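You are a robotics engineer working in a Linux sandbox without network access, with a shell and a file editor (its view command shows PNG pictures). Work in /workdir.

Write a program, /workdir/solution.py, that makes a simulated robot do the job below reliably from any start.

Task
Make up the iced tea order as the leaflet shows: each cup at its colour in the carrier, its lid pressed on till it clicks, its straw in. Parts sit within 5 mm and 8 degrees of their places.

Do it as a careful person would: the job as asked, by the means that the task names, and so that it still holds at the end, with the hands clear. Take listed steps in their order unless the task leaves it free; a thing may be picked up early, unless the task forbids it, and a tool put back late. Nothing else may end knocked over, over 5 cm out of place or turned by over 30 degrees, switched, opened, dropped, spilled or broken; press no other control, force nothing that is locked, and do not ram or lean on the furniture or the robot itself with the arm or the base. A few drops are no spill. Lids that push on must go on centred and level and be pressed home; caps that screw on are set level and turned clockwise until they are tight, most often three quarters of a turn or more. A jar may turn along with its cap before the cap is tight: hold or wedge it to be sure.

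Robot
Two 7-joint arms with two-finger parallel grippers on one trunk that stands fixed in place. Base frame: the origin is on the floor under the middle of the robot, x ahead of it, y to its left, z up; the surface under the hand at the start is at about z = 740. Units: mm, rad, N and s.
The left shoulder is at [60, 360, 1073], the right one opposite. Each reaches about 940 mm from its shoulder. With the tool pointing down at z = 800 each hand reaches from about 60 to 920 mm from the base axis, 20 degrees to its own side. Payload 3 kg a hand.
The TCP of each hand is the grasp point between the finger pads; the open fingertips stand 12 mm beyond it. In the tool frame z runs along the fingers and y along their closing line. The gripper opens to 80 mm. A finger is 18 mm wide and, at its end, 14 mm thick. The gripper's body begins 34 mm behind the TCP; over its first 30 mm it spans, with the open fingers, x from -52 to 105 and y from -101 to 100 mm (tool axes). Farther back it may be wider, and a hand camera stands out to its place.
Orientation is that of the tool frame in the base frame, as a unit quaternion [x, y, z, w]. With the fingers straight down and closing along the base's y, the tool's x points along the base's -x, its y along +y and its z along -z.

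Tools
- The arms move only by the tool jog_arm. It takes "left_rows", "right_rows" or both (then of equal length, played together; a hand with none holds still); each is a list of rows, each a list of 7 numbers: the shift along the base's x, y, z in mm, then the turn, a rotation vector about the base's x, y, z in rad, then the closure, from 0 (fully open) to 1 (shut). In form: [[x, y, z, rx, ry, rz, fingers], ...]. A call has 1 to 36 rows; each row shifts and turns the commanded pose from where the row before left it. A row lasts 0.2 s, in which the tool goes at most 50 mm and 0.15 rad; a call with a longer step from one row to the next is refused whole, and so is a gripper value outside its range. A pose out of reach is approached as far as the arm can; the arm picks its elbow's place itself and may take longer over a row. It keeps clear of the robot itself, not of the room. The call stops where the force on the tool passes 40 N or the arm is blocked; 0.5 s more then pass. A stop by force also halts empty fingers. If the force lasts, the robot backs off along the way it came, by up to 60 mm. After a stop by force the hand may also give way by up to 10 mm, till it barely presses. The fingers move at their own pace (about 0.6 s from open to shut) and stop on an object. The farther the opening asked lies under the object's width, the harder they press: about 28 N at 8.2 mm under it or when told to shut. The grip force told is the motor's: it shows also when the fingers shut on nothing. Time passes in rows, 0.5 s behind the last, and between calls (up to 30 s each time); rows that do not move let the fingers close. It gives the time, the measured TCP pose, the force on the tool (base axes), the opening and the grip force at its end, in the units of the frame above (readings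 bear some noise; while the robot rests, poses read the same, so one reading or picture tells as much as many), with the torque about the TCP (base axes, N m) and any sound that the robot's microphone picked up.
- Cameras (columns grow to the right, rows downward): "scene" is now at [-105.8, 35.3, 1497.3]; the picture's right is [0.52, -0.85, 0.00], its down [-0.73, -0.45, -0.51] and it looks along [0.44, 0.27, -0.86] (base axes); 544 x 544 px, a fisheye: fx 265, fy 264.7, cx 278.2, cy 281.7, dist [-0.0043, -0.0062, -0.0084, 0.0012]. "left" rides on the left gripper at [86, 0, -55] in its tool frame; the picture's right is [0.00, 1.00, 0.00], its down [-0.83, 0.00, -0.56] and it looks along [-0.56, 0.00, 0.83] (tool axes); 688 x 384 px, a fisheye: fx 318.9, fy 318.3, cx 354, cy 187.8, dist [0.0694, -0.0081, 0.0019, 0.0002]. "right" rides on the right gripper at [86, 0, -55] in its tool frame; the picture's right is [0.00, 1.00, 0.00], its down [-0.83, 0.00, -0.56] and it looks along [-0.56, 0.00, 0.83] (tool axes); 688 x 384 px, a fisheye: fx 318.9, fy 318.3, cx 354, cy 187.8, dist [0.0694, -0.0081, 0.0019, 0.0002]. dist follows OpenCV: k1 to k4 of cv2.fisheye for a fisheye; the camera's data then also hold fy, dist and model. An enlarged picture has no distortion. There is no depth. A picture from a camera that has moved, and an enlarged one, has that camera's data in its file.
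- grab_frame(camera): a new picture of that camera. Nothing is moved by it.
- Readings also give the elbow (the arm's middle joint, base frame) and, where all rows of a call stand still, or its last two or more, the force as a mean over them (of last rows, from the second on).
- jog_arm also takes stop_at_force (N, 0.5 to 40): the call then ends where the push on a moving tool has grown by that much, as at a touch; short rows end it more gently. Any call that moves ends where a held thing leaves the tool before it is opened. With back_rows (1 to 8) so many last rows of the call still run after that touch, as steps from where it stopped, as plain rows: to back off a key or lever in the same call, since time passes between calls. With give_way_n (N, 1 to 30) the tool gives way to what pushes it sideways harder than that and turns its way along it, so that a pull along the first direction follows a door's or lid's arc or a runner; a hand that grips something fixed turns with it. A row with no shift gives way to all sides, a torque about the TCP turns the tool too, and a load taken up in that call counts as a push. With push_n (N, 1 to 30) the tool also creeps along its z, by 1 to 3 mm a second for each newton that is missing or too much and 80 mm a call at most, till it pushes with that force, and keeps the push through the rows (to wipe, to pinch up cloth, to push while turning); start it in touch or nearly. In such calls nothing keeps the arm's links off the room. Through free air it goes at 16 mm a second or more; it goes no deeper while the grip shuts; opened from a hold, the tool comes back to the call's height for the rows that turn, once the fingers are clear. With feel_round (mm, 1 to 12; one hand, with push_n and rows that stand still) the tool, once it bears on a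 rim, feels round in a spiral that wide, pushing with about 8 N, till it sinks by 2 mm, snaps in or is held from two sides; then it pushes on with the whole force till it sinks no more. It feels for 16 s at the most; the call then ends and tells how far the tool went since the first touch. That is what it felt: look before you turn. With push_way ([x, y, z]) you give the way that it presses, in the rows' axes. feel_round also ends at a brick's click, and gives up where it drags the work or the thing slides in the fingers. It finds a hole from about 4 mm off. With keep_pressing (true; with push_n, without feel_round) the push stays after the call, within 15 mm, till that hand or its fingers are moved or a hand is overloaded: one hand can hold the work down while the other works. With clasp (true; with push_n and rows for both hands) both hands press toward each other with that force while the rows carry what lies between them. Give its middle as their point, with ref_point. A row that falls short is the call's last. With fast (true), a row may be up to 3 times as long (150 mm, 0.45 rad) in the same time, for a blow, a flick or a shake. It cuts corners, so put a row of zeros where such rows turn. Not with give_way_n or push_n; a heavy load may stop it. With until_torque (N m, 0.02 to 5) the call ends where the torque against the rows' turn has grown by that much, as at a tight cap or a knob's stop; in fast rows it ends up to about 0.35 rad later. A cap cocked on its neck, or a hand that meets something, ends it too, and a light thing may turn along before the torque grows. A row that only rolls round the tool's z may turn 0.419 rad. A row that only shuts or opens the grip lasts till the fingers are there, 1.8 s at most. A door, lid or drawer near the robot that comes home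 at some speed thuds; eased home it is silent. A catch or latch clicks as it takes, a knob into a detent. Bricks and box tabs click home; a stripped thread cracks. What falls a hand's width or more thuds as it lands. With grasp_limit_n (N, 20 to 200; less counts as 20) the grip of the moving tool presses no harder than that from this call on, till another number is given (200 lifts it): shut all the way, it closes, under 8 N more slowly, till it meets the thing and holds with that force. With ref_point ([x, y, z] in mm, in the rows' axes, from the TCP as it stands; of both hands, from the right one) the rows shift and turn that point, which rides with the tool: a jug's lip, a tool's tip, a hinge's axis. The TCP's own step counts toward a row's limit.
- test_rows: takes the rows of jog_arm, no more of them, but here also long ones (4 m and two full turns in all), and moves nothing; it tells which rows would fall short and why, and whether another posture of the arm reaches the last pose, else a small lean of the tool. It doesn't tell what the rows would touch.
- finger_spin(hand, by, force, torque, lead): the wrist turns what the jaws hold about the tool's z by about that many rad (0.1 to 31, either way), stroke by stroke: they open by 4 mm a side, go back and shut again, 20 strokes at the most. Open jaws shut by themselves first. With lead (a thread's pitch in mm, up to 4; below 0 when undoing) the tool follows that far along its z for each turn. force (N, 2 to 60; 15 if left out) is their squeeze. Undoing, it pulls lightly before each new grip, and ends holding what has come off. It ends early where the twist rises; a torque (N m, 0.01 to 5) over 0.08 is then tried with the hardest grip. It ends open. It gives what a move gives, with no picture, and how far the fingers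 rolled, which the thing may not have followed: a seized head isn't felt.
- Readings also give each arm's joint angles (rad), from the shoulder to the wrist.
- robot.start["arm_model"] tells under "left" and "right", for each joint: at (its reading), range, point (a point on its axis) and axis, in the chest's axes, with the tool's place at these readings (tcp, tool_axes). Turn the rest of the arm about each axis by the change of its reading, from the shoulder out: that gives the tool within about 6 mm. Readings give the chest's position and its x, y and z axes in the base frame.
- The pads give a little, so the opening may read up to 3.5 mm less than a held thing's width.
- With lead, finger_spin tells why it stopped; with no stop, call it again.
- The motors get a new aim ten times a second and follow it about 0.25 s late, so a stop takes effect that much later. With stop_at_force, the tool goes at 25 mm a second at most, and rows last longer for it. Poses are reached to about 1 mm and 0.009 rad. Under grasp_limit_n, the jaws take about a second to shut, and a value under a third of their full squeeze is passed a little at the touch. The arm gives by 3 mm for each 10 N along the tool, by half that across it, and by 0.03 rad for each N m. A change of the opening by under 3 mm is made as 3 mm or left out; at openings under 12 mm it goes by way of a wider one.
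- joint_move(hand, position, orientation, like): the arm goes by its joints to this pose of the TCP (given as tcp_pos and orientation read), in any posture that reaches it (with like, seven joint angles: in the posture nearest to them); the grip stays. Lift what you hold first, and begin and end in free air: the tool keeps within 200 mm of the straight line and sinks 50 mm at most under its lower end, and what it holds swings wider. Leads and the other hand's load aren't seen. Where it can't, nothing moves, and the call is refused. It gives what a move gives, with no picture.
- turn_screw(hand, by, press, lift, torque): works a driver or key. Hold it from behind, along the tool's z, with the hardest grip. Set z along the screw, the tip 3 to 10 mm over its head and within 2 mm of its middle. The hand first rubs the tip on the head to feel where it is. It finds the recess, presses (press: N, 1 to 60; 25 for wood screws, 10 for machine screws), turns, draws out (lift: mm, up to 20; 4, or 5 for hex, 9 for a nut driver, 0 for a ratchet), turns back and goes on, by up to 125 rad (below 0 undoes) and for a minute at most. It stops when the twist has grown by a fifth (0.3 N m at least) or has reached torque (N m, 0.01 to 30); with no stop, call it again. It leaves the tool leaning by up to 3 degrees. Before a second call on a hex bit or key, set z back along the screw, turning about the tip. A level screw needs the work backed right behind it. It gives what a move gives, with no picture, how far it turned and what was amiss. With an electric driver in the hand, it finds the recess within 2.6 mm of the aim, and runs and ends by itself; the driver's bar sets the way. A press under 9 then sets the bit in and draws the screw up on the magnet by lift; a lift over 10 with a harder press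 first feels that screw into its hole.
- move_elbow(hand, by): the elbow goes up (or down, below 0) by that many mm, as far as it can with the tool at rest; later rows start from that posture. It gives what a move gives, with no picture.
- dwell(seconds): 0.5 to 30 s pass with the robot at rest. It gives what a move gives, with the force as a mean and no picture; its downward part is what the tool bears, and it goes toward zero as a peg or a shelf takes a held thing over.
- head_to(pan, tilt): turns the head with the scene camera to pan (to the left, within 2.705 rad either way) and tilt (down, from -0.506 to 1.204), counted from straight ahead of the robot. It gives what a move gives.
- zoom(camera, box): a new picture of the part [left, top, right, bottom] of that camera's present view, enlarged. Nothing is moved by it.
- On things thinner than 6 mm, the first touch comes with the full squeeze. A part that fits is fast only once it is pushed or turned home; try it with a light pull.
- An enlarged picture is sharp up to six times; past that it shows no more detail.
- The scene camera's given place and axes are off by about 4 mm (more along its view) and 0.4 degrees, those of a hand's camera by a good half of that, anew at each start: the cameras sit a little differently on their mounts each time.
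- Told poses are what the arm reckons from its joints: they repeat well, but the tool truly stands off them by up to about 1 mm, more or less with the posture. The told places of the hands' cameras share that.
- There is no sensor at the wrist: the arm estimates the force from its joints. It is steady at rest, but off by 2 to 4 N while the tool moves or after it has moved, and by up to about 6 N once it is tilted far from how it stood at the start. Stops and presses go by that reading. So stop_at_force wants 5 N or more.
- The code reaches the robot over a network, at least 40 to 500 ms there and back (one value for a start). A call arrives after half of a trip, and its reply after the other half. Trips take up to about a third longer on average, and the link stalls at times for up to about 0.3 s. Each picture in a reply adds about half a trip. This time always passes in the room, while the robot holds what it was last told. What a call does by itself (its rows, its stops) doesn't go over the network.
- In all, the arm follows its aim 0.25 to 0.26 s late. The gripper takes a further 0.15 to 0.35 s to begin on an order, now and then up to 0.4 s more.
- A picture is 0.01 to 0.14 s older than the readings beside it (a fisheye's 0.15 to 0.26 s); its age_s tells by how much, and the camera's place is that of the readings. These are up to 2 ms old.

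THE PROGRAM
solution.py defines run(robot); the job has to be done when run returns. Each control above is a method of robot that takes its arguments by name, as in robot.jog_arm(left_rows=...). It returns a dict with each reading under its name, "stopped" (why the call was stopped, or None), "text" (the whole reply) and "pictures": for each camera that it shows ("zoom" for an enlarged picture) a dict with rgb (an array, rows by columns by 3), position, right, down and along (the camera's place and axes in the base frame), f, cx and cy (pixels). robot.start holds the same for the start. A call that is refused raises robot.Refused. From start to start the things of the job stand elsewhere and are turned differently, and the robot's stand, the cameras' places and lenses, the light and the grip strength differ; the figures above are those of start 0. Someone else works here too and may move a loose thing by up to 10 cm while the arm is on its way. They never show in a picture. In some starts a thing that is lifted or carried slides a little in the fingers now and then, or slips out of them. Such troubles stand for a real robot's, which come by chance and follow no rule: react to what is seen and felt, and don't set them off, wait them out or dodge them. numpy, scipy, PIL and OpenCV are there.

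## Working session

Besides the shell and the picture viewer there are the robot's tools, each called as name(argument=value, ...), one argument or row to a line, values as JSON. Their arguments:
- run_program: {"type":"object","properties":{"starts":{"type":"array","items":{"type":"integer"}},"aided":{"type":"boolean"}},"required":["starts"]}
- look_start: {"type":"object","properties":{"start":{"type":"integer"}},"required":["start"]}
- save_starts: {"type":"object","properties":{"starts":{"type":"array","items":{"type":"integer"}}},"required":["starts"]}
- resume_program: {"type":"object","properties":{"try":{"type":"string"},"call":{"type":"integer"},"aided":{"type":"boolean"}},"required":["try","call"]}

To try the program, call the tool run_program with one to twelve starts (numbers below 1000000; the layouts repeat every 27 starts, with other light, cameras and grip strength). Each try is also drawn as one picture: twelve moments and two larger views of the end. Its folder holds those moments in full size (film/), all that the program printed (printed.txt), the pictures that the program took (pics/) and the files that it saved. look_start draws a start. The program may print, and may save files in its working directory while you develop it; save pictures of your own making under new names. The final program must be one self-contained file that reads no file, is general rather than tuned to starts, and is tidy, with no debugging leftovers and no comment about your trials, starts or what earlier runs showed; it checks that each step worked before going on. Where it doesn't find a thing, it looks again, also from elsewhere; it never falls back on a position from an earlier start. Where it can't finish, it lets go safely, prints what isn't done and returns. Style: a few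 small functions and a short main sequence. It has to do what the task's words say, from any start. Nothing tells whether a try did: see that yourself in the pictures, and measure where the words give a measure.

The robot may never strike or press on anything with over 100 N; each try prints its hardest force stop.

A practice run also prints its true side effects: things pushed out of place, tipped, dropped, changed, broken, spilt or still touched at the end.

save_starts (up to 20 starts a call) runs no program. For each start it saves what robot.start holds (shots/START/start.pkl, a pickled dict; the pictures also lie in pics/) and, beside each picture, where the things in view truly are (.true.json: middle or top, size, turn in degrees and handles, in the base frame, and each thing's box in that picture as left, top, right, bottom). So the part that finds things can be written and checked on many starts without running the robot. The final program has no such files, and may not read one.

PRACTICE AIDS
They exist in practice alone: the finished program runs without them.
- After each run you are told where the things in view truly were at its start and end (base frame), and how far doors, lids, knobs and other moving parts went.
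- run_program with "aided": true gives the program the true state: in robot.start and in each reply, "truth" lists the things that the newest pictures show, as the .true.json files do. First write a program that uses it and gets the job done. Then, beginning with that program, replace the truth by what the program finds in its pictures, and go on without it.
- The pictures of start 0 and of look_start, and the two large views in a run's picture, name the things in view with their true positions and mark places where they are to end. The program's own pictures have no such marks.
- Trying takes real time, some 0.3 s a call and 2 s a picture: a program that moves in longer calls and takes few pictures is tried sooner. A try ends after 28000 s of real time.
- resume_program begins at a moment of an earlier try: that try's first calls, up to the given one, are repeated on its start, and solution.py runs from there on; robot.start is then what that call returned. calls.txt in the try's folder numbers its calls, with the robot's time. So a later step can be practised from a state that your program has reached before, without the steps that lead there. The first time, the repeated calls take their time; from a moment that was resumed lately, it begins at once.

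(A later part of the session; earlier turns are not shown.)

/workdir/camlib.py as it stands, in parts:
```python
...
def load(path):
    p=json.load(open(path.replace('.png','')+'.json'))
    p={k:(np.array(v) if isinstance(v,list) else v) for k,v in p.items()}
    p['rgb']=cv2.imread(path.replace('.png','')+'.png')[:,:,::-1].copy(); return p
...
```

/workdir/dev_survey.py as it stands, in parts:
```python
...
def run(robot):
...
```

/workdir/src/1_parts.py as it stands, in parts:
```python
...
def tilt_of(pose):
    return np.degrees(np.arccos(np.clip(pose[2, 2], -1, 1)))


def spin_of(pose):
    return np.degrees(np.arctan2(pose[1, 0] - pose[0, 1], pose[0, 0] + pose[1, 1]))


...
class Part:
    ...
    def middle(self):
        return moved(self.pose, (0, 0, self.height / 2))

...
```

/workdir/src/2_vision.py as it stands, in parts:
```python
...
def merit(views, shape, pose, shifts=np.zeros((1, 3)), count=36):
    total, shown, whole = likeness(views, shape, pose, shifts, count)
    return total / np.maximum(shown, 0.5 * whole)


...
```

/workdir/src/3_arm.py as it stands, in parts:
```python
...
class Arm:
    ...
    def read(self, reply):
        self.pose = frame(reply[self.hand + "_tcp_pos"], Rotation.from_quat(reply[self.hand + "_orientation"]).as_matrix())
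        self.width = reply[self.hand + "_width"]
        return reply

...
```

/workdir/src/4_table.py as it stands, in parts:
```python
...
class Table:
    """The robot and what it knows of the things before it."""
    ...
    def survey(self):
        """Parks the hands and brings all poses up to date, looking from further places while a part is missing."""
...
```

View /tmp/m.png

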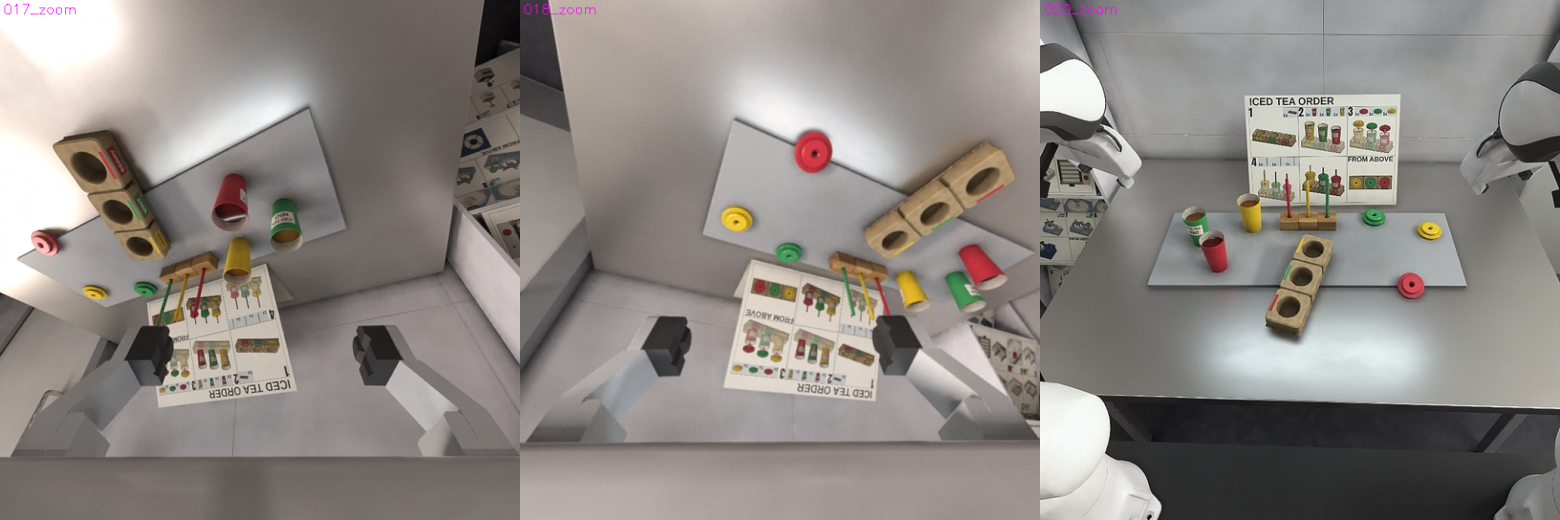

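```bash
cd /workdir && cat > replay.py <<'EOF'
import pickle,glob,types,sys,numpy as np
def build(pattern='src/[1-9]*.py'):
    src=''.join(open(f).read() for f in sorted(glob.glob('/workdir/'+pattern)))
    open('/tmp/built.py','w').write(src)
    S=types.ModuleType('S'); sys.modules['S']=S; exec(compile(src,'/tmp/built.py','exec'),S.__dict__); return S
class End(BaseException): pass
class Replay:
    class Refused(Exception): pass
    def __init__(s,path):
        s.start,s.log=pickle.load(open(path,'rb')); s.i=0
    def __getattr__(s,n):
        def f(**k):
            if s.i>=len(s.log): raise End()
            m,kk,r=s.log[s.i]; s.i+=1
            assert m==n,(s.i,m,n)
            return r
        return f
EOF
cat > t5.py <<'EOF'
from replay import *
import cProfile,pstats
S=build()
t=S.Table(Replay('runs/011_start21/log.pkl'))
import time
f=t.find
def find(p):
    t0=time.process_time(); r=f(p); print(p.name,round(time.process_time()-t0,1), S.merit(t.views,p.shape,r).round(2)); return r
t.find=find
cProfile.run('t.survey()','/tmp/p')
pstats.Stats('/tmp/p').sort_stats('cumtime').print_stats(22)
for p in [t.board,t.block]+t.parts: print(p.name,None if p.pose is None else (p.middle().round(1).tolist(),round(S.tilt_of(p.pose)),round(S.spin_of(p.pose))))
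EOF
python3 t5.py | cut -c1-150; python3 -c "
import pickle;s=pickle.load(open('/workdir/shots/0/start.pkl','rb'));print(s['arm_model']['left']);print(s['arm_model']['right'])"
```

```text
block 3.2 [0.71]
carrier 10.5 [0.69]
red cup 8.0 [0.79]
green cup 7.4 [0.81]
yellow cup 9.0 [0.92]
red lid 1.4 [0.69]
green lid 1.3 [0.98]
yellow lid 1.6 [0.97]
red straw 0.9 [0.72]
green straw 0.8 [0.7]
yellow straw 0.8 [0.82]
Thu Dec 24 01:54:03 2026    /tmp/p

         4389412 function calls (4389261 primitive calls) in 42.759 seconds

   Ordered by: cumulative time
   List reduced from 305 to 22 due to restriction <22>

   ncalls  tottime  percall  cumtime  percall filename:lineno(function)
        1    0.000    0.000   42.759   42.759 {built-in method builtins.exec}
        1    0.000    0.000   42.759   42.759 <string>:1(<module>)
        1    0.002    0.002   42.759   42.759 /tmp/built.py:605(survey)
       11    0.000    0.000   41.932    3.812 /tmp/built.py:592(track)
       11    0.003    0.000   41.931    3.812 /workdir/t5.py:7(find)
       11    0.016    0.001   41.895    3.809 /tmp/built.py:577(find)
       13    0.230    0.018   38.494    2.961 /tmp/built.py:310(search)
     3403    0.028    0.000   35.956    0.011 /tmp/built.py:296(merit)
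     3403    2.196    0.001   35.928    0.011 /tmp/built.py:281(likeness)
    16221    1.128    0.000   16.397    0.001 /tmp/built.py:204(shows)
    16255    2.238    0.000   15.102    0.001 /tmp/built.py:200(lookup)
    76964    9.222    0.000   13.587    0.000 /tmp/built.py:197(pixels)
   173436    8.569    0.000    8.569    0.000 {method 'reduce' of 'numpy.ufunc' objects}
    27184    2.028    0.000    7.815    0.000 /tmp/built.py:223(outline)
    17967    0.029    0.000    5.143    0.000 {method 'max' of 'numpy.ndarray' objects}
    88321    4.480    0.000    4.480    0.000 /tmp/built.py:194(scale)
    16221    0.732    0.000    3.504    0.000 /tmp/built.py:207(contrast)
    27436    0.891    0.000    3.083    0.000 /tmp/built.py:213(hull)
       12    0.089    0.007    2.949    0.246 /tmp/built.py:301(tinted_spots)
    48663    0.397    0.000    2.772    0.000 /tmp/built.py:208(<genexpr>)


board ([648.3, 58.6, 746.0], 0, -88)
block ([730.5, 63.3, 763.5], 18, 90)
carrier ([517.0, 66.6, 769.0], 5, 164)
red cup ([572.5, 276.5, 797.0], 2, 4)
green cup ([658.6, 338.3, 798.8], 0, -7)
yellow cup ([712.7, 211.7, 800.5], 0, -14)
red lid ([522.0, -190.7, 758.6], 16, -1)
green lid ([760.2, -116.6, 760.5], 1, 55)
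yellow lid ([712.0, -261.7, 759.7], 4, 49)
red straw ([722.5, 112.8, 864.2], 1, -5)
green straw ([726.5, 12.4, 827.6], 0, 2)
yellow straw ([724.2, 62.3, 860.0], 1, 6)
{'at': [0.09721, 0.03368, -0.00262, 2.05024, -0.00035, 1.05802, 0.09355], 'range': [[-2.86234, 2.86234], [-1.72788, 1.72788], [-2.86234, 2.86234], [0.10472, 3.03687], [-2.86234, 2.86234], [-0.57596, 3.12414], [-3.64774, 2.07694]], 'point': [[60.0, 360.0, 0.0], [60.0, 360.0, 0.0], [70.6, 359.0, 315.8], [152.7, 351.2, 313.0], [526.0, 315.8, 196.4], [526.0, 315.8, 196.4], [613.6, 307.5, 89.4]], 'axis': [[0.0, 0.0, -1.0], [0.097, 0.9953, 0.0], [-0.0335, 0.0033, -0.9994], [0.0944, 0.9955, 0.0001], [-0.8673, 0.0822, 0.4909], [0.0945, 0.9955, 0.0004], [0.0004, -0.0004, 1.0]], 'slides': [False, False, False, False, False, False, False], 'tcp': [613.6, 307.6, -10.6], 'tool_axes': [[-1.0, 0.001, 0.0004], [0.001, 1.0, 0.0004], [-0.0004, 0.0004, -1.0]]}
{'at': [0.2892, -0.09756, 0.09163, 2.22372, 0.00942, 1.01404, 0.37629], 'range': [[-2.86234, 2.86234], [-1.72788, 1.72788], [-2.86234, 2.86234], [0.10472, 3.03687], [-2.86234, 2.86234], [-0.57596, 3.12414], [-3.64774, 2.07694]], 'point': [[60.0, -360.0, 0.0], [60.0, -360.0, 0.0], [30.5, -368.8, 314.5], [106.7, -338.2, 322.5], [450.5, -202.1, 190.0], [450.5, -202.1, 190.0], [532.5, -169.9, 83.1]], 'axis': [[0.0, 0.0, 1.0], [-0.2851, 0.9585, 0.0], [-0.0934, -0.0278, 0.9952], [-0.3712, 0.9285, -0.0089], [0.7906, 0.311, -0.5275], [-0.3665, 0.9304, -0.0008], [0.0013, -0.0004, -1.0]], 'slides': [False, False, False, False, False, False, False], 'tcp': [532.6, -169.9, -16.9], 'tool_axes': [[-1.0, 0.001, -0.0013], [0.001, 1.0, -0.0004], [0.0013, -0.0004, -1.0]]}
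```

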